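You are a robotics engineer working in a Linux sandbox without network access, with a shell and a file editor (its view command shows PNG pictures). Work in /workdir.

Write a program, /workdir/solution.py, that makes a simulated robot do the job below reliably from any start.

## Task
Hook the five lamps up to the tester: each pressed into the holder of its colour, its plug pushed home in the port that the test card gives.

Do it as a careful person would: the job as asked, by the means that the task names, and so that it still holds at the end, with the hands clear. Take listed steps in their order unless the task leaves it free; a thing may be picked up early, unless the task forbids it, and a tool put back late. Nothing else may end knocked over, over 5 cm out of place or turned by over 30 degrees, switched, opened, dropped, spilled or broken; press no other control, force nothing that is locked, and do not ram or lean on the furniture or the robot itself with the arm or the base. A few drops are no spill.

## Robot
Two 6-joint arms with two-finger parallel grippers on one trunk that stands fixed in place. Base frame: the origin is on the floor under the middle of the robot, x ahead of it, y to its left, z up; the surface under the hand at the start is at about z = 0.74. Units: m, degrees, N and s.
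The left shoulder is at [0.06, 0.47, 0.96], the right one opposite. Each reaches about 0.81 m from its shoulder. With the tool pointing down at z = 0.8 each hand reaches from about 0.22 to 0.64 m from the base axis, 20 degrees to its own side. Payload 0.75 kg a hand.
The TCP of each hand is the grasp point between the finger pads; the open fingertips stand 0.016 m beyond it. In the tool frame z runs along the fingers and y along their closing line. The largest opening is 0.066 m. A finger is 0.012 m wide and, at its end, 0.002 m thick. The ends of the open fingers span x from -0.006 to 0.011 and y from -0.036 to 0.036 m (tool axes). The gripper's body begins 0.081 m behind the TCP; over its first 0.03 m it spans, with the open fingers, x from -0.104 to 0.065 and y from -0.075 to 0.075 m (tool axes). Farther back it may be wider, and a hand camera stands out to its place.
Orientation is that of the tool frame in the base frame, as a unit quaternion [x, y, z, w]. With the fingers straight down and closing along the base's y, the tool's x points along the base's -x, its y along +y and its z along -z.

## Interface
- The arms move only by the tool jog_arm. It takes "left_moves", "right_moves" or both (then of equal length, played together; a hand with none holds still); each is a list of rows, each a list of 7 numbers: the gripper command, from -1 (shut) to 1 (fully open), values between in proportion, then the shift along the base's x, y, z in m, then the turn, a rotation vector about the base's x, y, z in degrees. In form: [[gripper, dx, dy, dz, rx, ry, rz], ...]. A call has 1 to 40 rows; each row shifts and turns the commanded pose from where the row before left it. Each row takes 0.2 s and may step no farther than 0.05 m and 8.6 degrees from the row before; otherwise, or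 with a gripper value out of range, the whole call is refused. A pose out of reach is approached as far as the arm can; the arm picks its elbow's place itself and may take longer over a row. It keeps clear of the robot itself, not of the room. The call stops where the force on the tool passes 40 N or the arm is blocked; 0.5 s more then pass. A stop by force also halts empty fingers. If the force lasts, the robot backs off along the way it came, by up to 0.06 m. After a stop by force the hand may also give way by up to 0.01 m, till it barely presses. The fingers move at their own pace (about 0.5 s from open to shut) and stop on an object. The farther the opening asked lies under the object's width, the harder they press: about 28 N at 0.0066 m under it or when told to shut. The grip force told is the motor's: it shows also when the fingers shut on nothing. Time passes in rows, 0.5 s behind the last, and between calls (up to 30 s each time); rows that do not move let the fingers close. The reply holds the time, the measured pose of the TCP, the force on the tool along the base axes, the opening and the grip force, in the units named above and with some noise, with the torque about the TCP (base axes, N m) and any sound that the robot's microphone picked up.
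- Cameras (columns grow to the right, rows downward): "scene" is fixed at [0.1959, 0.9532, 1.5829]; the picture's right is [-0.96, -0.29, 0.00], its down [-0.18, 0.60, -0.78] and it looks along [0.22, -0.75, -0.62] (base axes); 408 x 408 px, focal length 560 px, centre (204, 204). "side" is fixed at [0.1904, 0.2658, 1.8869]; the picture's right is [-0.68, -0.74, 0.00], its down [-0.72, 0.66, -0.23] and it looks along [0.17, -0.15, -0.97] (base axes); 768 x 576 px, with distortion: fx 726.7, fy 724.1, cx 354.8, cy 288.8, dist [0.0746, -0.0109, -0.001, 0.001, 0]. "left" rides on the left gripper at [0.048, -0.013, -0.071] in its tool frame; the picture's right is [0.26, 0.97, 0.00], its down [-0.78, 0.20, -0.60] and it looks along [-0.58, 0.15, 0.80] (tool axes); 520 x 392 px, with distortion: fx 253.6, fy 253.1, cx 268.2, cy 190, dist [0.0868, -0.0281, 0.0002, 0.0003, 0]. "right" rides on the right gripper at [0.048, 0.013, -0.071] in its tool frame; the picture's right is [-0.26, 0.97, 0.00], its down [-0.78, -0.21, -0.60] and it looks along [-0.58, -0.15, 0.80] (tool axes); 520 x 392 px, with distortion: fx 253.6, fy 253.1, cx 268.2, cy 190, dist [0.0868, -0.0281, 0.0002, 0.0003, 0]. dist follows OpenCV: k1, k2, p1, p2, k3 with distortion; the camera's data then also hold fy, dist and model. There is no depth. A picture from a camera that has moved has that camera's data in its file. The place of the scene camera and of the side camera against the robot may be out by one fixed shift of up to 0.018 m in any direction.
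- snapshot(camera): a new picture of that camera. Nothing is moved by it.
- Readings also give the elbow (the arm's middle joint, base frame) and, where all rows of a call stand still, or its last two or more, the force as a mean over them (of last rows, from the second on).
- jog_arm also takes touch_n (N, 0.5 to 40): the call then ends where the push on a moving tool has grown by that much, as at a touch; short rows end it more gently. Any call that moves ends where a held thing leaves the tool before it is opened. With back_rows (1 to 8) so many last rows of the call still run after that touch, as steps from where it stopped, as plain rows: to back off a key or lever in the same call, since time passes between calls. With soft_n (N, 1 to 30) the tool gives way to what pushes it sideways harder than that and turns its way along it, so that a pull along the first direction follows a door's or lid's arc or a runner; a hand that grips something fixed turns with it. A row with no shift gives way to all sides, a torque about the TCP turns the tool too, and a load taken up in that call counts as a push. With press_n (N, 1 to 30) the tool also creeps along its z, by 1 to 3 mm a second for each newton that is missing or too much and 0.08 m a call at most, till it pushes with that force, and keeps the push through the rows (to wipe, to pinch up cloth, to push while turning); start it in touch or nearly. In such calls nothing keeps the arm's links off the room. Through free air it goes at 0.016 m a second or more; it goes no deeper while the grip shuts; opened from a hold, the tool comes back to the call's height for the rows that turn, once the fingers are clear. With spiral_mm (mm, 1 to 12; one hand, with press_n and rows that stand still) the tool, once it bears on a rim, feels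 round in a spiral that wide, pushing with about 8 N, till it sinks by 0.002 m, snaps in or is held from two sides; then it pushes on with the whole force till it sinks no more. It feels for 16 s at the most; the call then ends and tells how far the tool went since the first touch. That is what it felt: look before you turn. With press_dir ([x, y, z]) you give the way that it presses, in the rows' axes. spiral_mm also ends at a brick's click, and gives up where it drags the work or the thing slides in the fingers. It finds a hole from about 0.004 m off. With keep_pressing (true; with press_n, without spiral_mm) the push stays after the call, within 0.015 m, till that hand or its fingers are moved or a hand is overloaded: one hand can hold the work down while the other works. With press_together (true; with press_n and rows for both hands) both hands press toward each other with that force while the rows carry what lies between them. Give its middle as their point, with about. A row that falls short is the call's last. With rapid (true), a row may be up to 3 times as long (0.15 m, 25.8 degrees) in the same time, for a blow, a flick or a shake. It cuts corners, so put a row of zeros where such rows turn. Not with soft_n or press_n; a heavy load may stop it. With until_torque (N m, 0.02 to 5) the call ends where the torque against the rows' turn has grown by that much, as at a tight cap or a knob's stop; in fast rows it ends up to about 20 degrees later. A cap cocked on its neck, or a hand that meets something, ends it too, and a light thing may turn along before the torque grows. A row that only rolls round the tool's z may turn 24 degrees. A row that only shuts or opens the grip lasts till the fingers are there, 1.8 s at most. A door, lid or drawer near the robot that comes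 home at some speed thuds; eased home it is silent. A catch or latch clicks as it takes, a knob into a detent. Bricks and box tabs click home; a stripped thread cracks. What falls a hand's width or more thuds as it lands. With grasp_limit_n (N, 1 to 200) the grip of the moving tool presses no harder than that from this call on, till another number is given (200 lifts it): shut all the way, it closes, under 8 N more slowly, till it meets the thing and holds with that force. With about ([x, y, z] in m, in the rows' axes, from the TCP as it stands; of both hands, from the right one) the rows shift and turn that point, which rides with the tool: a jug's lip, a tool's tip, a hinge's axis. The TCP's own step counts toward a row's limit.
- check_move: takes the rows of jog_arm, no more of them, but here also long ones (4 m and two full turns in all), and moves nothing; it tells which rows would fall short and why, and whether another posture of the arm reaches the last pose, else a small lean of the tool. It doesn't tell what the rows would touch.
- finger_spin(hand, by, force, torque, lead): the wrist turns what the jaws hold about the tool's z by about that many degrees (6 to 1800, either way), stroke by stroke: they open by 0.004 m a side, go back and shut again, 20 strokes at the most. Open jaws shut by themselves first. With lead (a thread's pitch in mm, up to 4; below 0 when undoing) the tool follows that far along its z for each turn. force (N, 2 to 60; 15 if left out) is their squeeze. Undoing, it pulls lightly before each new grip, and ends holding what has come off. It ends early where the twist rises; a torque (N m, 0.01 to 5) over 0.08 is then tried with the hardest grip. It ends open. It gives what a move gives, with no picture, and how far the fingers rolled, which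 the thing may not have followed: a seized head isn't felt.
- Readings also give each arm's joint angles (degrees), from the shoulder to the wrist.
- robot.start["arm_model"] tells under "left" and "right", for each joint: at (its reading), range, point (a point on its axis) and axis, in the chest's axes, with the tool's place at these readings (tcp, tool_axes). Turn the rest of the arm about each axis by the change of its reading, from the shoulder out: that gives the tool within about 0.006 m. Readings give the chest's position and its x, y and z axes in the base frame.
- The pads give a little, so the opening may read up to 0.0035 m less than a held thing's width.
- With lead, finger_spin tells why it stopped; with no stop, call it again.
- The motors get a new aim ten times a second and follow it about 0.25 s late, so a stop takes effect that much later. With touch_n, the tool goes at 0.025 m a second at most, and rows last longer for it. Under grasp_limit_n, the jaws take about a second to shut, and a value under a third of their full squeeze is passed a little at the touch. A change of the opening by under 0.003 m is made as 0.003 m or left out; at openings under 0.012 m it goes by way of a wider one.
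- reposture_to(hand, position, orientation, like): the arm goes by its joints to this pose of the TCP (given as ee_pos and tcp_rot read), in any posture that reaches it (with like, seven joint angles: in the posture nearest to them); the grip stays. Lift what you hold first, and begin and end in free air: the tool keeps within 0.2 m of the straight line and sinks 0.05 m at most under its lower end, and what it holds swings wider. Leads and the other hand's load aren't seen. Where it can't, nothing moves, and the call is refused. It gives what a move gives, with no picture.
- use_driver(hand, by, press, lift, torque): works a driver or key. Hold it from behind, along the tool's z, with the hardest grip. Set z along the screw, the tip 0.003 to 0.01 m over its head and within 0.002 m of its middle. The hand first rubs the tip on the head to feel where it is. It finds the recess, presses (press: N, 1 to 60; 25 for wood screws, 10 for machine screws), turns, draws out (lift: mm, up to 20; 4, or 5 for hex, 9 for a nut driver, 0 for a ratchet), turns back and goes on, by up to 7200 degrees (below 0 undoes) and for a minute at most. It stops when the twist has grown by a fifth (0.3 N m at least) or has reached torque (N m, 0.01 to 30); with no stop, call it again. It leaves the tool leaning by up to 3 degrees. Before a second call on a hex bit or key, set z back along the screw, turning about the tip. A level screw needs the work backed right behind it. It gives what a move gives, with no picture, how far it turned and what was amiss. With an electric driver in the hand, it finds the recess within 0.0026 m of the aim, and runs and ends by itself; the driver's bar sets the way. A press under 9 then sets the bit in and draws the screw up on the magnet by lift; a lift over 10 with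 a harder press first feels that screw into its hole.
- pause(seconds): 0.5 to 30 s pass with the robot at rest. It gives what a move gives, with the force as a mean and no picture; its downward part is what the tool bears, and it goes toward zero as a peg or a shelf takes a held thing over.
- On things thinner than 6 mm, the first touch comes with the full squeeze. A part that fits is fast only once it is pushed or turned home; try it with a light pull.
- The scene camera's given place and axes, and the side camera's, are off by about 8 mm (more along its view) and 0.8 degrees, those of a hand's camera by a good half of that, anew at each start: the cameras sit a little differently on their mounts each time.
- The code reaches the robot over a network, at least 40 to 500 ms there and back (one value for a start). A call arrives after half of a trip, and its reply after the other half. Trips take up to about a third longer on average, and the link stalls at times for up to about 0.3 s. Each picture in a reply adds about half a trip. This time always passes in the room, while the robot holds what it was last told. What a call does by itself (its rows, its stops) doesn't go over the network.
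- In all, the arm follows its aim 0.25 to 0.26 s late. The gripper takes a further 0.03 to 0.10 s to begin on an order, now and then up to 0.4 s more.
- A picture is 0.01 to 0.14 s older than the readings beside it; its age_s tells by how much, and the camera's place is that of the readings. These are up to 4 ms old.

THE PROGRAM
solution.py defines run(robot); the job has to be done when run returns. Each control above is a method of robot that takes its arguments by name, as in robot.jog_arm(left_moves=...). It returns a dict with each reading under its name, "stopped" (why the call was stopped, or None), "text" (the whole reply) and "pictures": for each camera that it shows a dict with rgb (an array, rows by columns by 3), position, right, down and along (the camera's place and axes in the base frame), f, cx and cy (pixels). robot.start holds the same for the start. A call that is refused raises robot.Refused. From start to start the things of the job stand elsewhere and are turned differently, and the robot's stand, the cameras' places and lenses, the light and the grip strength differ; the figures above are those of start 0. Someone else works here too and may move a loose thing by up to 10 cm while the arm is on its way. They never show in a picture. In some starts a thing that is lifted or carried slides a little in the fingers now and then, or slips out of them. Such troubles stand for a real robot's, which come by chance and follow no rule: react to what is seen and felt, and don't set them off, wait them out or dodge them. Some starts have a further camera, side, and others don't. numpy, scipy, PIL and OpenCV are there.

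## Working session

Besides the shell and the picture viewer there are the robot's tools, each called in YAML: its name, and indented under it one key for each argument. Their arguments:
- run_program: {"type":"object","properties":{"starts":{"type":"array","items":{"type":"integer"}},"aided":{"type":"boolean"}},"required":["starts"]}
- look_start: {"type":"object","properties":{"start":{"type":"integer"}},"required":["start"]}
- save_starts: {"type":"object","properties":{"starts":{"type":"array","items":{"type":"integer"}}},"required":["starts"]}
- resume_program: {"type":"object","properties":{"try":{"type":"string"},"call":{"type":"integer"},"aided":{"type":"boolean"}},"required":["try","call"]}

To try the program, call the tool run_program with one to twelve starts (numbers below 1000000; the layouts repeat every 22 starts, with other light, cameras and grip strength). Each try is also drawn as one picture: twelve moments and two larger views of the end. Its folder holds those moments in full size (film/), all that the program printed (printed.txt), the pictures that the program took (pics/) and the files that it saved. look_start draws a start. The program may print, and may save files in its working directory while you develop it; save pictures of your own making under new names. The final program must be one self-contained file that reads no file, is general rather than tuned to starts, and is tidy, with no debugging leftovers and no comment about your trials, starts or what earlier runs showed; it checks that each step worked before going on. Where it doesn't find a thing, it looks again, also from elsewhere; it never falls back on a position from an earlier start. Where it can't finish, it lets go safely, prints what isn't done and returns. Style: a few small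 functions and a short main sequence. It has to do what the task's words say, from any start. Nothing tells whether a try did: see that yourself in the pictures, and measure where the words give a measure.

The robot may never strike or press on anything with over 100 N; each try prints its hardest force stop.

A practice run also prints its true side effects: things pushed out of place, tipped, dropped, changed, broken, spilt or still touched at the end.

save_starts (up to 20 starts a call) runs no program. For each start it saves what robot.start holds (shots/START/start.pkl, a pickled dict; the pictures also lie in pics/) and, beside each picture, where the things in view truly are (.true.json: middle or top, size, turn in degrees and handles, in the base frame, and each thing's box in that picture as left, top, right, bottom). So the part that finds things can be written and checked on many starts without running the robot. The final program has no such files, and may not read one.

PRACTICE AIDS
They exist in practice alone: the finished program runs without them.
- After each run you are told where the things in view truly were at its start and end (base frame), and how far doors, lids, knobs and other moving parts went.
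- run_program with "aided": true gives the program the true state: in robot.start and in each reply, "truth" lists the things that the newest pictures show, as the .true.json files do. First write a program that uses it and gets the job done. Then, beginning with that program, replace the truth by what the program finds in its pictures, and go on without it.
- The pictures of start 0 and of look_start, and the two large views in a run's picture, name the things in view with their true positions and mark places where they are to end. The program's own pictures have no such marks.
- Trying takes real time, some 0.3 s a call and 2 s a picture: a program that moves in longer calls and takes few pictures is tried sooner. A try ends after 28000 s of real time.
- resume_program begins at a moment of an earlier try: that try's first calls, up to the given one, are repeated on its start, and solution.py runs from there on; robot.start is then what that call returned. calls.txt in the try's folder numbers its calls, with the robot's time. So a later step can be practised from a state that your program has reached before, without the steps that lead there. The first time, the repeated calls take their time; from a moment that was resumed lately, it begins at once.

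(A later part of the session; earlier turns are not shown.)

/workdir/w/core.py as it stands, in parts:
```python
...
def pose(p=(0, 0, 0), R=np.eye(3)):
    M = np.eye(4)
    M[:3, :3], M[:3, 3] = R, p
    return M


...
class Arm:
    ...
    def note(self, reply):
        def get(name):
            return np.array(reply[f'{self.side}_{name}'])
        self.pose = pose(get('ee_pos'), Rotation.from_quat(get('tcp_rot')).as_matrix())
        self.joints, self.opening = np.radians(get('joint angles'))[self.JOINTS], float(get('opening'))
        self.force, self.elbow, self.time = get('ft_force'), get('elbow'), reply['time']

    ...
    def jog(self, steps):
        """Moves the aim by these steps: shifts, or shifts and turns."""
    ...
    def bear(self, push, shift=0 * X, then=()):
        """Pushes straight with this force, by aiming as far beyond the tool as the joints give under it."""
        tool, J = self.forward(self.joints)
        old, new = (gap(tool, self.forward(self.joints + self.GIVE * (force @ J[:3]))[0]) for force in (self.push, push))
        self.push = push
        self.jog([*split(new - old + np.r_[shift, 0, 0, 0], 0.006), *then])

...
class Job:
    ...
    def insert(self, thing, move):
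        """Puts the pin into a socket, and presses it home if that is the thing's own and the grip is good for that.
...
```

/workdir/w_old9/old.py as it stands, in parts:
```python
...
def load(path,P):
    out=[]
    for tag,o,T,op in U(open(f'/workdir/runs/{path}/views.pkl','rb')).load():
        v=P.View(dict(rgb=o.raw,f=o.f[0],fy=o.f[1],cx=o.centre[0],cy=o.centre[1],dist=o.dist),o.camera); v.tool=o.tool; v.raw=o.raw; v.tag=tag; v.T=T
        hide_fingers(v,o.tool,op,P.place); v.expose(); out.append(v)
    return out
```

```bash
cd /workdir && cat > solution.py <<'EOF'
def run(robot):
    r = robot.start
    def show(t, r): print(t, r['time'], r['right_ee_pos'], r['right_ft_force'], r['right_opening'], r.get('heard'))
    show('start', r)
    show('down', robot.jog_arm(right_moves=[[-1, 0, 0, -0.004, 0, 0, 0]]))
    show('open', robot.jog_arm(right_moves=[[0.09, 0, 0, 0, 0, 0, 0]]))
    show('wait', robot.pause(seconds=1))
    show('up', robot.jog_arm(right_moves=[[0.09, -0.007, 0, 0.013, 0, 0, 0]] * 4))
EOF
R=$(ls -d runs/054_start7910*); grep -v "fit " $R/log.txt | awk '/=========== green plug/{f=1} f' | grep -E "push|brace|hold_down|poke|plan|approach|SETBACK|stopped|see_seated|pick|heard" | cut -c1-190 | head -90
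```

```text
 372   930  plan -> right cost 0.93 angle 25 skew -13 rolls 0,-10 goal (-56,-48,-29 h0 e0)
 374   937  approach -> right cost 0.73 angle 25 skew 0 rolls 0,-10 goal (-56,-48,-29 h0 e0)
 379   953  pick -> opening 0.0108 off [0.1 0.0 0.2 0.0 0.0 0.0]
 392   978    poke in (-1.7 -0.4 0.2) (5.5 -0.5 -0.3) q38,94 slip -8,-2
 392   978    hold_down left y -48
 398   997     brace -7.0 F [-7.6  7.2 12.7] at [-36. 100.   7.] [45. 61. 53. 56. 24. 27.]
 399   999     brace -13.0 F [ 6.2 -3.8 17.1] at [-35.  99.   7.] [45. 61. 53. 56. 24. 27.]
 400  1001     brace -19.0 F [ 13.7 -10.6  23.2] at [-35.  99.   7.] [45. 61. 53. 55. 24. 27.]
 409  1024    brace 0.0 F [-0.7  0.  -6.1] at [-41.  87.  26.] [45. 60. 53. 50. 26. 33.]
 411  1032    push FAIL 18.5N 5.5 6.5 6.7 7.1 7.7 9.8 10.9 12.3 (12.3 -0.3 -1.0) F [17 21 30 29 30 32 37]
 414  1037  plan -> right cost 1.73 angle 35 skew 0 rolls 0,-10 goal (-56,-48,-29 h0 e0)
 416  1041   see_seated -> green plug [-0.3 0.3 0.2 0.2 3.7 -3.0]  true [0.511, -0.222, 0.766] tilt 89 rel [-70. -46.  -2.]
 416  1041  approach -> right cost 1.67 angle 35 skew 0 rolls 0,-10 goal (-56,-48,-29 h0 e0)
 421  1052  pick -> opening 0.0108 off [-0.4 0.0 0.5 0.0 0.0 0.0]
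 421  1052   hold_down left y -48
 427  1071    brace -7.0 F [ 2.  -0.2 11.9] at [-36.  99.   6.] [45. 61. 54. 58. 23. 24.]
 428  1073    brace -13.0 F [-0.6  2.5 18.2] at [-37. 100.   6.] [45. 61. 54. 58. 23. 24.]
 429  1075    brace -19.0 F [ 6.8 -4.1 24. ] at [-37. 100.   6.] [45. 61. 55. 59. 22. 23.]
 430  1076    brace -23.48037447673423 F [ 3.3 -1.  30.5] at [-37. 101.   6.] [45. 61. 55. 58. 23. 24.]
 440  1100      > stopped in row 5 (right hand): the force on the tool passed its limit at 40 N (the readings are from after the stop); the commanded pose is now the measured one
 441  1102   brace 0.0 F [ 7.5 -6.5 -7.7] at [-41.  89.  31.] [45. 59. 55. 52. 24. 30.]
 442  1108   push FAIL 16.8N 7.9 8.3 8.3 8.4 8.6 8.6 9.2 9.5 9.9 10.3 (10.3 2.5 -2.0) F [13 17 21 23 25 29 36 34 38]
 444  1112  plan -> right cost 2.75 angle 25 skew 0 rolls 0,-10 goal (-56,-48,-29 h0 e0)
 446  1115   see_seated -> green plug [-0.1 0.7 -0.1 0.8 3.6 -3.5]  true [0.511, -0.222, 0.766] tilt 90 rel [-70. -46.  -2.]
 446  1115  approach -> right cost 2.24 angle 25 skew 0 rolls 0,-10 goal (-56,-48,-29 h0 e0)
 451  1126  pick -> opening 0.0108 off [-0.2 0.0 0.3 0.0 0.0 0.0]
 451  1126   hold_down left y -48
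 457  1144    brace -7.0 F [-5.6  7.4 14.6] at [-36.  97.  12.] [46. 60. 55. 60. 23. 21.]
 458  1146    brace -13.0 F [-1.8  1.9 21.7] at [-36.  97.  12.] [46. 60. 55. 60. 23. 21.]
 459  1148    brace -19.0 F [-5.5  5.6 29.6] at [-36.  97.  11.] [46. 60. 55. 60. 23. 21.]
 472  1182   brace 0.0 F [ 0.  -0.5 -4.9] at [-53.  96.  17.] [46. 59. 56. 56. 25. 27.]
 474  1190   push FAIL 18.6N 7.5 7.8 7.9 8.0 7.8 7.9 8.0 9.3 9.8 11.5 11.7 12.9 (12.9 4.4 -1.2) F [12 11 18 20 22 33 28 33 34 36 30]
 476  1194  plan -> right cost 3.19 angle 35 skew 0 rolls 0,-10 goal (-56,-48,-29 h0 e0)
 478  1197   see_seated -> green plug [-0.9 0.6 0.3 1.3 4.3 -3.6]  true [0.511, -0.222, 0.766] tilt 90 rel [-70. -46.  -2.]
 478  1197   plan -> right cost 3.16 angle 35 skew 0 rolls 0,-10 goal (-56,-48,-29 h0 e0)
 478  1197  approach -> right cost 3.16 angle 35 skew 0 rolls 0,-10 goal (-56,-48,-29 h0 e0)
 483  1208  pick -> opening 0.0108 off [-0.6 0.0 -0.3 0.0 0.0 0.0]
 483  1208   hold_down left y -48
 491  1232    brace -7.0 F [-4.7  5.2 14. ] at [-35.  99.   7.] [45. 61. 53. 55. 24. 27.]
 492  1234    brace -13.0 F [ 1.4 -0.4 18.2] at [-35.  98.   7.] [45. 61. 53. 55. 23. 27.]
 493  1236    brace -19.0 F [ 5.2 -2.5 24.2] at [-36.  99.   7.] [45. 61. 53. 55. 24. 26.]
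 494  1237    brace -23.747797466198985 F [10.7 -8.1 28.9] at [-35.  99.   6.] [45. 61. 53. 55. 23. 26.]
 506  1269   brace 0.0 F [-3.5  2.  -2.8] at [-43.  90.  28.] [45. 60. 53. 50. 26. 32.]
 507  1276   push FAIL 17.9N 6.9 7.5 7.7 7.7 8.0 8.5 8.7 9.7 11.0 11.8 12.0 (12.0 3.9 -1.4) F [18 18 16 20 23 31 28 35 38 34]
 509  1280  plan -> right cost 4.23 angle 25 skew 0 rolls 0,-10 goal (-56,-48,-29 h0 e0)
 511  1282   see_seated -> green plug [-0.5 0.7 -0.1 0.4 2.8 -3.4]  true [0.511, -0.222, 0.766] tilt 91 rel [-70. -46.  -2.]
 511  1282   plan -> right cost 3.74 angle 25 skew 0 rolls 0,-10 goal (-56,-48,-29 h0 e0)
 511  1282  approach -> right cost 3.74 angle 25 skew 0 rolls 0,-10 goal (-56,-48,-29 h0 e0)
 516  1294  pick -> opening 0.011 off [-0.4 0.0 0.7 0.0 0.0 0.0]
 516  1294   hold_down left y -48
 522  1312    brace -7.0 F [-2.4  2.4 12.3] at [-36.  99.   7.] [45. 61. 53. 56. 24. 27.]
 523  1314    brace -13.0 F [ 6.2 -4.3 17.6] at [-36.  99.   6.] [45. 62. 53. 56. 24. 27.]
 524  1316    brace -19.0 F [-1.9  1.6 28.5] at [-36.  99.   6.] [45. 61. 53. 56. 24. 26.]
 533  1336      > stopped in row 3 (right hand): the force on the tool passed its limit at 40 N (the readings are from after the stop); the commanded pose is now the measured one
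 534  1339   brace 0.0 F [ 6.1 -5.4 -6.4] at [-42.  90.  33.] [45. 60. 53. 51. 25. 31.]
 535  1345   push FAIL 18.6N 7.7 8.0 8.3 8.3 8.5 8.6 8.9 8.9 9.9 (9.9 5.1 -1.3) F [11 15 19 20 27 31 34 29]
 537  1348  plan -> right cost 4.06 angle 25 skew 0 rolls 0,-10 goal (-56,-48,-29 h0 e0)
 539  1350   see_seated -> green plug [-0.1 0.8 -0.1 1.2 3.0 -2.9]  true [0.512, -0.222, 0.766] tilt 89 rel [-69. -47.  -2.]
 539  1350   plan -> right cost 3.74 angle 25 skew 0 rolls 0,-10 goal (-56,-48,-29 h0 e0)
 539  1350  approach -> right cost 3.74 angle 25 skew 0 rolls 0,-10 goal (-56,-48,-29 h0 e0)
 544  1362  pick -> opening 0.0108 off [0.2 0.0 -0.1 0.0 0.0 0.0]
 544  1362   hold_down left y -48
 552  1385    brace -7.0 F [-4.8  4.9 14.4] at [-36.  97.  12.] [45. 60. 55. 61. 23. 20.]
 553  1387    brace -13.0 F [-4.1  4.  20.2] at [-35.  97.  12.] [45. 60. 55. 61. 23. 20.]
 554  1389    brace -19.0 F [ 2.6 -1.9 26.8] at [-35.  98.  12.] [45. 60. 55. 61. 23. 20.]
 555  1390    brace -22.33814879227717 F [ 9.5 -7.2 30.4] at [-35.  98.  11.] [45. 60. 55. 61. 23. 19.]
 565  1413      > stopped in row 3 (right hand): the force on the tool passed its limit at 40 N (the readings are from after the stop); the commanded pose is now the measured one
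 566  1415   brace 0.0 F [ 12.7 -11.   -8.5] at [-45.  92.  36.] [45. 58. 56. 57. 24. 24.]
 567  1422   push FAIL 19.6N 8.3 8.7 8.8 8.8 8.9 8.9 9.1 9.1 9.2 11.1 (11.1 4.8 -1.3) F [ 8 15 19 18 18 31 26 31 35]
 569  1425  plan -> right cost 3.70 angle 35 skew 0 rolls 0,-10 goal (-56,-48,-29 h0 e0)
 571  1428   see_seated -> green plug [-0.4 0.7 0.3 -0.1 4.1 -3.1]  true [0.512, -0.222, 0.766] tilt 89 rel [-70. -46.  -2.]
 571  1428   plan -> right cost 3.68 angle 35 skew 0 rolls 0,-10 goal (-56,-48,-29 h0 e0)
 571  1428  approach -> right cost 3.68 angle 35 skew 0 rolls 0,-10 goal (-56,-48,-29 h0 e0)
 576  1439  pick -> opening 0.0108 off [0.5 0.0 -0.9 0.0 0.0 0.0]
 576  1439   hold_down left y -48
 582  1458    brace -7.0 F [-6.8  6.9 14.8] at [-37.  98.   7.] [45. 61. 53. 56. 24. 26.]
 583  1460    brace -13.0 F [ 1.3  0.8 18.8] at [-36.  98.   7.] [45. 62. 53. 55. 24. 27.]
 584  1462    brace -19.0 F [11.7 -8.2 24.1] at [-35.  98.   6.] [45. 62. 53. 56. 23. 26.]
 594  1484      > stopped in row 3 (right hand): the force on the tool passed its limit at 40 N (the readings are from after the stop); the commanded pose is now the measured one
 595  1487   brace 0.0 F [ 12.2 -12.2  -7.8] at [-40.  87.  35.] [45. 59. 53. 51. 24. 31.]
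 596  1493   push FAIL 20.5N 7.4 7.7 7.9 7.9 8.0 8.1 8.1 8.3 9.1 10.1 (10.1 4.1 -0.7) F [13 17 19 19 25 24 33 29 33]
 598  1496  plan -> right cost 4.14 angle 25 skew 0 rolls 0,-10 goal (-56,-48,-29 h0 e0)
 600  1499   see_seated -> green plug [0.1 0.7 -0.2 -0.5 2.8 -3.0]  true [0.513, -0.222, 0.766] tilt 89 rel [-70. -46.  -2.]
 600  1499   plan -> right cost 3.77 angle 25 skew 0 rolls 0,-10 goal (-56,-48,-29 h0 e0)
 600  1499  approach -> right cost 3.77 angle 25 skew 0 rolls 0,-10 goal (-56,-48,-29 h0 e0)
 605  1510  pick -> opening 0.0108 off [0.1 0.0 0.0 0.0 0.0 0.0]
 605  1510   hold_down left y -48
 611  1529    brace -7.0 F [ 0.3 -0.4 12.7] at [-37.  98.   7.] [45. 61. 53. 58. 23. 25.]
 612  1531    brace -13.0 F [ 8.4 -7.  16.6] at [-36.  98.   6.] [46. 61. 53. 58. 23. 25.]
 613  1533    brace -19.0 F [10.8 -9.3 21.7] at [-36.  99.   6.] [46. 61. 53. 57. 23. 25.]
```

resume_program:
  try: "054_start5707"
  call: 213
  aided: true

```text
start 5707: the program ran to its end; ended at 464 s after 4 calls; force stops 0; side effects: none; picture: runs/055_start5707/film.png
truly, at the start (base frame, m): orange lamp lead middle [0.454, 0.171, 0.747]; orange plate lamp middle [0.593, 0.188, 0.774], turned -104.0 degrees; orange lamp plug middle [0.379, 0.036, 0.746], turned -106.0 degrees; red lamp lead middle [0.384, -0.252, 0.747]; red plate lamp middle [0.537, -0.276, 0.774], turned -90.0 degrees; red lamp plug middle [0.312, -0.132, 0.746], turned -97.0 degrees; white lamp lead middle [0.458, 0.328, 0.747]; white plate lamp middle [0.621, 0.295, 0.774], turned -104.0 degrees; white lamp plug middle [0.327, 0.276, 0.746], turned 48.0 degrees; blue lamp lead middle [0.371, -0.324, 0.747]; blue plate lamp middle [0.538, -0.331, 0.774], turned -90.0 degrees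; blue lamp plug middle [0.257, -0.242, 0.746], turned 123.0 degrees; green lamp lead middle [0.453, 0.255, 0.747]; green plate lamp middle [0.607, 0.241, 0.774], turned -104.0 degrees; green lamp plug middle [0.353, 0.156, 0.746], turned -97.0 degrees; lamp tester middle [0.533, -0.059, 0.768], turned -105.0 degrees
truly, at the end (base frame, m): orange lamp lead middle [0.461, 0.06, 0.766]; orange plate lamp middle [0.563, 0.033, 0.807], turned -137.0 degrees; orange lamp plug middle [0.47, -0.039, 0.766], turned 73.0 degrees; red lamp lead middle [0.441, -0.002, 0.771]; red plate lamp middle [0.549, -0.013, 0.807], turned -64.0 degrees; red lamp plug middle [0.497, 0.052, 0.766], turned -103.0 degrees; white lamp lead middle [0.458, 0.329, 0.747]; white plate lamp middle [0.621, 0.296, 0.774], turned -106.0 degrees; white lamp plug middle [0.327, 0.276, 0.746], turned 48.0 degrees; blue lamp lead middle [0.453, -0.117, 0.785]; blue plate lamp middle [0.522, -0.105, 0.809], turned -82.0 degrees; blue lamp plug middle [0.333, -0.085, 0.746], turned -146.0 degrees; green lamp lead middle [0.452, 0.256, 0.747]; green plate lamp middle [0.606, 0.243, 0.774], turned -106.0 degrees; green lamp plug middle [0.353, 0.156, 0.746], turned -79.0 degrees; lamp tester middle [0.535, -0.059, 0.768], turned -107.0 degrees
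truly, parts that move: brown kit mailer right inner wall turns from 90 (shut) to 0 (open) degrees: 0 at the start, 0 to 0 on the way, 0 at the end
start 458.9 [0.52, -0.1043, 0.8259] [-6.4, -7.7, -1.4] 0.0196 None
down 459.6 [0.5207, -0.1042, 0.8268] [3.9, 6.0, 5.5] 0.0197 pop
open 460.6 [0.5207, -0.1053, 0.8254] [1.3, 2.9, 3.3] 0.0356 None
wait 462.2 [0.5207, -0.1053, 0.8254] [1.8, 2.7, 3.4] 0.0356 None
up 463.6 [0.4953, -0.1101, 0.8647] [11.8, 11.0, -3.4] 0.0357 None
```

```bash
cd /workdir && cat > solution.py <<'EOF'
import sys; sys.path.insert(0,'/workdir/w')
from core import *
def run(robot):
    job = Job(robot); a = job.arms[1]
    def show(t): print(t, a.time, (a.pose[:3,3]*1000).round(1), np.degrees(a.joints).round(1), a.force, a.opening, a.snaps)
    show('start')
    a.grip = -1.0; a.push = -13.7*Z
    a.bear(0*X, -0.005*Z); show('unload')
    for i in range(8):
        a.jog([0*X]*3); show('wait')
        a.jog([0.002*Z]); show('up2')
        if a.snaps: break
EOF
```

```text
(no output)
```

resume_program:
  try: "054_start5707"
  call: 212
  aided: true

```text
start 5707: the program crashed; ended at 457 s after 0 calls; force stops 0; side effects: lamp blue is still touched; lamp blue lead is still touched; picture: runs/056_start5707/film.png
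truly, at the start (base frame, m): orange lamp lead middle [0.454, 0.171, 0.747]; orange plate lamp middle [0.593, 0.188, 0.774], turned -104.0 degrees; orange lamp plug middle [0.379, 0.036, 0.746], turned -106.0 degrees; red lamp lead middle [0.384, -0.252, 0.747]; red plate lamp middle [0.537, -0.276, 0.774], turned -90.0 degrees; red lamp plug middle [0.312, -0.132, 0.746], turned -97.0 degrees; white lamp lead middle [0.458, 0.328, 0.747]; white plate lamp middle [0.621, 0.295, 0.774], turned -104.0 degrees; white lamp plug middle [0.327, 0.276, 0.746], turned 48.0 degrees; blue lamp lead middle [0.371, -0.324, 0.747]; blue plate lamp middle [0.538, -0.331, 0.774], turned -90.0 degrees; blue lamp plug middle [0.257, -0.242, 0.746], turned 123.0 degrees; green lamp lead middle [0.453, 0.255, 0.747]; green plate lamp middle [0.607, 0.241, 0.774], turned -104.0 degrees; green lamp plug middle [0.353, 0.156, 0.746], turned -97.0 degrees; lamp tester middle [0.533, -0.059, 0.768], turned -105.0 degrees
truly, at the end (base frame, m): orange lamp lead middle [0.461, 0.06, 0.766]; orange plate lamp middle [0.563, 0.033, 0.807], turned -137.0 degrees; orange lamp plug middle [0.47, -0.039, 0.766], turned 73.0 degrees; red lamp lead middle [0.441, -0.002, 0.771]; red plate lamp middle [0.549, -0.013, 0.807], turned -64.0 degrees; red lamp plug middle [0.497, 0.052, 0.766], turned -103.0 degrees; white lamp lead middle [0.458, 0.329, 0.747]; white plate lamp middle [0.621, 0.296, 0.774], turned -106.0 degrees; white lamp plug middle [0.327, 0.276, 0.746], turned 48.0 degrees; blue lamp lead middle [0.454, -0.118, 0.786]; blue plate lamp middle [0.522, -0.105, 0.808], turned -81.0 degrees; blue lamp plug middle [0.333, -0.084, 0.747], turned 124.0 degrees; green lamp lead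 middle [0.452, 0.256, 0.747]; green plate lamp middle [0.606, 0.243, 0.774], turned -106.0 degrees; green lamp plug middle [0.353, 0.156, 0.746], turned -79.0 degrees; lamp tester middle [0.535, -0.059, 0.768], turned -107.0 degrees
truly, parts that move: brown kit mailer right inner wall turns from 90 (shut) to 0 (open) degrees: 0 at the start, 0 to 0 on the way, 0 at the end
Traceback (most recent call last):
  File "solution.py", line 4, in run
    job = Job(robot); a = job.arms[1]
  File "/workdir/w/core.py", line 819, in __init__
    self.arms = left, right = Arm(robot, 'left'), Arm(robot, 'right')
                              ~~~^^^^^^^^^^^^^^^
  File "/workdir/w/core.py", line 596, in __init__
    self.mount = inv(self.pose) @ camera_of(robot.start['pictures'][side])
                                            ~~~~~~~~~~~~~~~~~~~~~~~^^^^^^
KeyError: 'left'
```

```bash
cd /workdir && ls runs/054_start5707/*.pkl | head -20 | tr '\n' ' '; S=$(ls runs/054_start5707/state_1[5-9]*.pkl | tail -1 | sed 's#runs/##'); cat > solution.py <<EOF
import sys; sys.path.insert(0,'/workdir/w')
from core import *
import pickle
def run(robot):
    job = pickle.load(open('/workdir/runs/$S','rb')); a = job.arms[1]
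    for b in job.arms: b.robot = robot; b.note(robot.start)
    a.snaps = 0
    def show(t): print(t, a.time, (a.pose[:3,3]*1000).round(1), np.degrees(a.joints).round(1), a.force, a.opening, a.snaps)
    show('start')
    a.grip = -1.0; a.push = -13.7*Z
    a.bear(0*X, -0.005*Z); show('unload')
    for i in range(8):
        a.jog([0*X]*3); show('wait')
        a.jog([0.002*Z]); show('up2')
        if a.snaps: break
EOF
```

```text
runs/054_start5707/fits.pkl runs/054_start5707/pokes.pkl runs/054_start5707/state_115.pkl runs/054_start5707/state_180.pkl runs/054_start5707/state_20.pkl runs/054_start5707/state_215.pkl runs/054_start5707/state_257.pkl runs/054_start5707/state_318.pkl runs/054_start5707/state_363.pkl runs/054_start5707/state_430.pkl runs/054_start5707/state_49.pkl runs/054_start5707/state_511.pkl runs/054_start5707/state_772.pkl runs/054_start5707/state_89.pkl 
```

resume_program:
  try: "054_start5707"
  call: 212
  aided: true

```text
start 5707: the program ran to its end; ended at 468 s after 11 calls; force stops 0; side effects: lamp blue is still touched; lamp blue lead is still touched; picture: runs/057_start5707/film.png
truly, at the start (base frame, m): orange lamp lead middle [0.454, 0.171, 0.747]; orange plate lamp middle [0.593, 0.188, 0.774], turned -104.0 degrees; orange lamp plug middle [0.379, 0.036, 0.746], turned -106.0 degrees; red lamp lead middle [0.384, -0.252, 0.747]; red plate lamp middle [0.537, -0.276, 0.774], turned -90.0 degrees; red lamp plug middle [0.312, -0.132, 0.746], turned -97.0 degrees; white lamp lead middle [0.458, 0.328, 0.747]; white plate lamp middle [0.621, 0.295, 0.774], turned -104.0 degrees; white lamp plug middle [0.327, 0.276, 0.746], turned 48.0 degrees; blue lamp lead middle [0.371, -0.324, 0.747]; blue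 plate lamp middle [0.538, -0.331, 0.774], turned -90.0 degrees; blue lamp plug middle [0.257, -0.242, 0.746], turned 123.0 degrees; green lamp lead middle [0.453, 0.255, 0.747]; green plate lamp middle [0.607, 0.241, 0.774], turned -104.0 degrees; green lamp plug middle [0.353, 0.156, 0.746], turned -97.0 degrees; lamp tester middle [0.533, -0.059, 0.768], turned -105.0 degrees
truly, at the end (base frame, m): orange lamp lead middle [0.461, 0.06, 0.766]; orange plate lamp middle [0.563, 0.033, 0.807], turned -137.0 degrees; orange lamp plug middle [0.47, -0.039, 0.766], turned 73.0 degrees; red lamp lead middle [0.441, -0.002, 0.771]; red plate lamp middle [0.549, -0.013, 0.807], turned -64.0 degrees; red lamp plug middle [0.497, 0.052, 0.766], turned -104.0 degrees; white lamp lead middle [0.458, 0.329, 0.747]; white plate lamp middle [0.621, 0.296, 0.774], turned -106.0 degrees; white lamp plug middle [0.327, 0.276, 0.746], turned 48.0 degrees; blue lamp lead middle [0.454, -0.118, 0.786]; blue plate lamp middle [0.522, -0.105, 0.809], turned -81.0 degrees; blue lamp plug middle [0.333, -0.084, 0.747], turned 124.0 degrees; green lamp lead middle [0.452, 0.256, 0.747]; green plate lamp middle [0.606, 0.243, 0.774], turned -106.0 degrees; green lamp plug middle [0.353, 0.156, 0.746], turned -79.0 degrees; lamp tester middle [0.535, -0.059, 0.768], turned -107.0 degrees
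start 456.7 [ 520.2 -105.1  825.9] [ 45.5  48.5  62.2 -24.7  59.9  70.3] [ 2.8  0.1 16.9] 0.0197 0
unload 458.6 [ 520.3 -104.2  825.9] [ 45.7  48.9  61.6 -25.2  60.5  70.4] [-0.2  0.3  2.7] 0.0196 0
wait 459.8 [ 520.2 -104.1  825.9] [ 45.8  48.9  61.6 -25.3  60.5  70.4] [-0.9  0.7  2.8] 0.0197 0
up2 460.6 [ 520.2 -104.1  825.9] [ 45.8  48.9  61.6 -25.4  60.6  70.4] [-6.7 -7.3  1.2] 0.0197 0
wait 461.8 [ 520.2 -104.1  825.9] [ 45.8  48.9  61.6 -25.4  60.6  70.4] [-6.6 -6.8  1. ] 0.0197 0
up2 462.6 [ 520.2 -104.1  825.9] [ 45.8  48.9  61.6 -25.4  60.6  70.4] [2.6 3.  0.7] 0.0197 0
wait 463.8 [ 520.2 -104.1  825.9] [ 45.8  48.9  61.6 -25.4  60.6  70.4] [ 2.2  3.8 -0.6] 0.0197 0
up2 464.5 [ 520.2 -104.1  826. ] [ 45.8  48.9  61.6 -25.4  60.6  70.4] [-4.5 -2.3 -2.5] 0.0197 0
wait 465.7 [ 520.2 -104.1  826. ] [ 45.8  48.9  61.6 -25.4  60.6  70.4] [-3.8 -3.2 -2.2] 0.0197 0
up2 466.5 [ 520.1 -104.1  826. ] [ 45.8  48.9  61.6 -25.4  60.6  70.4] [-3.4 -2.1 -3. ] 0.0197 0
wait 467.7 [ 520.1 -104.1  826. ] [ 45.8  48.9  61.6 -25.4  60.6  70.4] [-4.  -3.5 -3.3] 0.0197 0
up2 468.5 [ 520.  -104.1  827.5] [ 45.8  48.8  61.4 -25.4  61.   70.2] [-1.  -1.1 -4.3] 0.0197 -1
```

```bash
cd /workdir && python3 -c "
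import pickle
s=pickle.load(open('shots/0/start.pkl','rb'))
print(s['arm_model']['left'])
"; R=$(ls -d runs/054_start7910*); grep -v "fit " $R/log.txt | awk '$1>=611' | grep -E "push|brace|hold_down|poke|SETBACK|stopped|heard|mount" | cut -c1-190 | head -30
```

```text
{'at': [-54.97, 2.36, 0.0, 97.15, -0.13, 82.13, -54.83], 'range': [[-175.0, 175.0], [-104.0, 70.0], [0.0, 0.0], [2.0, 178.0], [-175.0, 175.0], [-105.0, 126.0], [-175.0, 175.0]], 'point': [[0.06, 0.47, -0.0481], [0.06, 0.47, 0.0], [0.06, 0.47, 0.0], [0.1012, 0.5288, 0.2973], [0.2145, 0.6904, 0.2643], [0.2711, 0.7711, 0.2477], [0.2692, 0.7688, 0.143]], 'axis': [[0.0, 0.0, -1.0], [-0.8189, 0.574, 0.0], [0.0, 0.0, 0.0], [-0.8189, 0.574, 0.0], [-0.5661, -0.8076, 0.1652], [-0.8187, 0.5743, 0.0022], [0.0182, 0.0222, 0.9996]], 'slides': [False, False, False, False, False, False, False], 'tcp': [0.2675, 0.7667, 0.0481], 'tool_axes': [[-0.9998, -0.0027, 0.0175], [-0.0031, 0.9998, -0.0222], [-0.0174, -0.0222, -0.9996]]}
 611  1529    brace -7.0 F [ 0.3 -0.4 12.7] at [-37.  98.   7.] [45. 61. 53. 58. 23. 25.]
 612  1531    brace -13.0 F [ 8.4 -7.  16.6] at [-36.  98.   6.] [46. 61. 53. 58. 23. 25.]
 613  1533    brace -19.0 F [10.8 -9.3 21.7] at [-36.  99.   6.] [46. 61. 53. 57. 23. 25.]
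 614  1534    brace -23.02540323050346 F [ 12.5 -10.4  27.1] at [-36.  99.   6.] [46. 61. 53. 57. 23. 25.]
 622  1552      > heard: snap | stopped in row 5 (right hand): the force on the tool passed its limit at 40 N (the readings are from after the stop); the commanded pose is now the measured o
 623  1554   brace 0.0 F [ 5.8 -5.8 -7.5] at [-41.  90.  32.] [46. 59. 54. 52. 24. 30.]
 624  1561   push SNAP 17.9N 8.2 8.6 8.6 8.8 9.0 9.1 9.3 10.3 (10.3 4.9 -0.9) F [14 18 22 22 26 30 30]
 626  1564 mount =========== orange lamp
 656  1650    poke in (-2.5 0.6 -1.3) (12.4 4.6 -0.7) q59,50 slip -1,-0
 673  1690      > heard: snap
 674  1693   push SNAP 9.2N 14.0 14.1 14.2 14.7 15.6 (15.6 2.5 -1.1) F [ 7 10 16 17]
 676  1696 mount =========== orange plug
 699  1757    poke in (-1.8 0.1 0.2) (5.6 -0.7 -0.3) q37,93 slip 1,-1
 699  1757    hold_down left y 0
 705  1774     brace -7.0 F [-3.3  3.7 12.1] at [-36. 123.  10.] [44. 56. 64. 69. 21. 12.]
 706  1776     brace -13.0 F [ 4.1 -3.5 16.6] at [-36. 123.   9.] [44. 56. 64. 70. 21. 11.]
 707  1778     brace -19.0 F [ 5.7 -5.2 22.1] at [-36. 123.   9.] [44. 56. 64. 70. 21. 10.]
 708  1779     brace -24.727921166751866 F [-1.2  1.7 33.4] at [-36. 123.   9.] [44. 56. 64. 69. 21. 11.]
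 712  1787       > heard: snap
 714  1795    brace 0.0 F [ 1.6 -1.1 -5.5] at [-46. 113.  21.] [44. 55. 65. 62. 22. 19.]
 716  1803    push SNAP 13.6N 5.6 6.9 7.8 10.3 12.6 (12.6 -0.8 -1.0) F [15 22 24 27]
```

```bash
cd /workdir && for f in runs/04[6-9]*/log.txt runs/05[0-4]*/log.txt; do n=$(grep -c "push FAIL" $f); s=$(echo $f | sed 's/.*start//; s#/.*##'); [ $n -gt 0 ] && echo "$f layout $((s%22)) fails $n"; done; ls runs/04[6-9]*/log.txt runs/05[0-4]*/log.txt | wc -l
```

```text
runs/050_start163/log.txt layout 9 fails 1
runs/052_start242/log.txt layout 0 fails 1
runs/052_start243/log.txt layout 1 fails 4
runs/052_start245/log.txt layout 3 fails 2
runs/052_start248/log.txt layout 6 fails 1
runs/052_start249/log.txt layout 7 fails 1
runs/052_start252/log.txt layout 10 fails 1
runs/052_start254/log.txt layout 12 fails 1
runs/052_start259/log.txt layout 17 fails 1
runs/052_start263/log.txt layout 21 fails 1
runs/053_start243/log.txt layout 1 fails 3
runs/054_start10313/log.txt layout 17 fails 1
runs/054_start12517/log.txt layout 21 fails 1
runs/054_start3503/log.txt layout 5 fails 1
runs/054_start4606/log.txt layout 8 fails 1
runs/054_start5707/log.txt layout 9 fails 11
runs/054_start6808/log.txt layout 10 fails 2
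runs/054_start7910/log.txt layout 12 fails 9
runs/054_start8111/log.txt layout 15 fails 3
30
```

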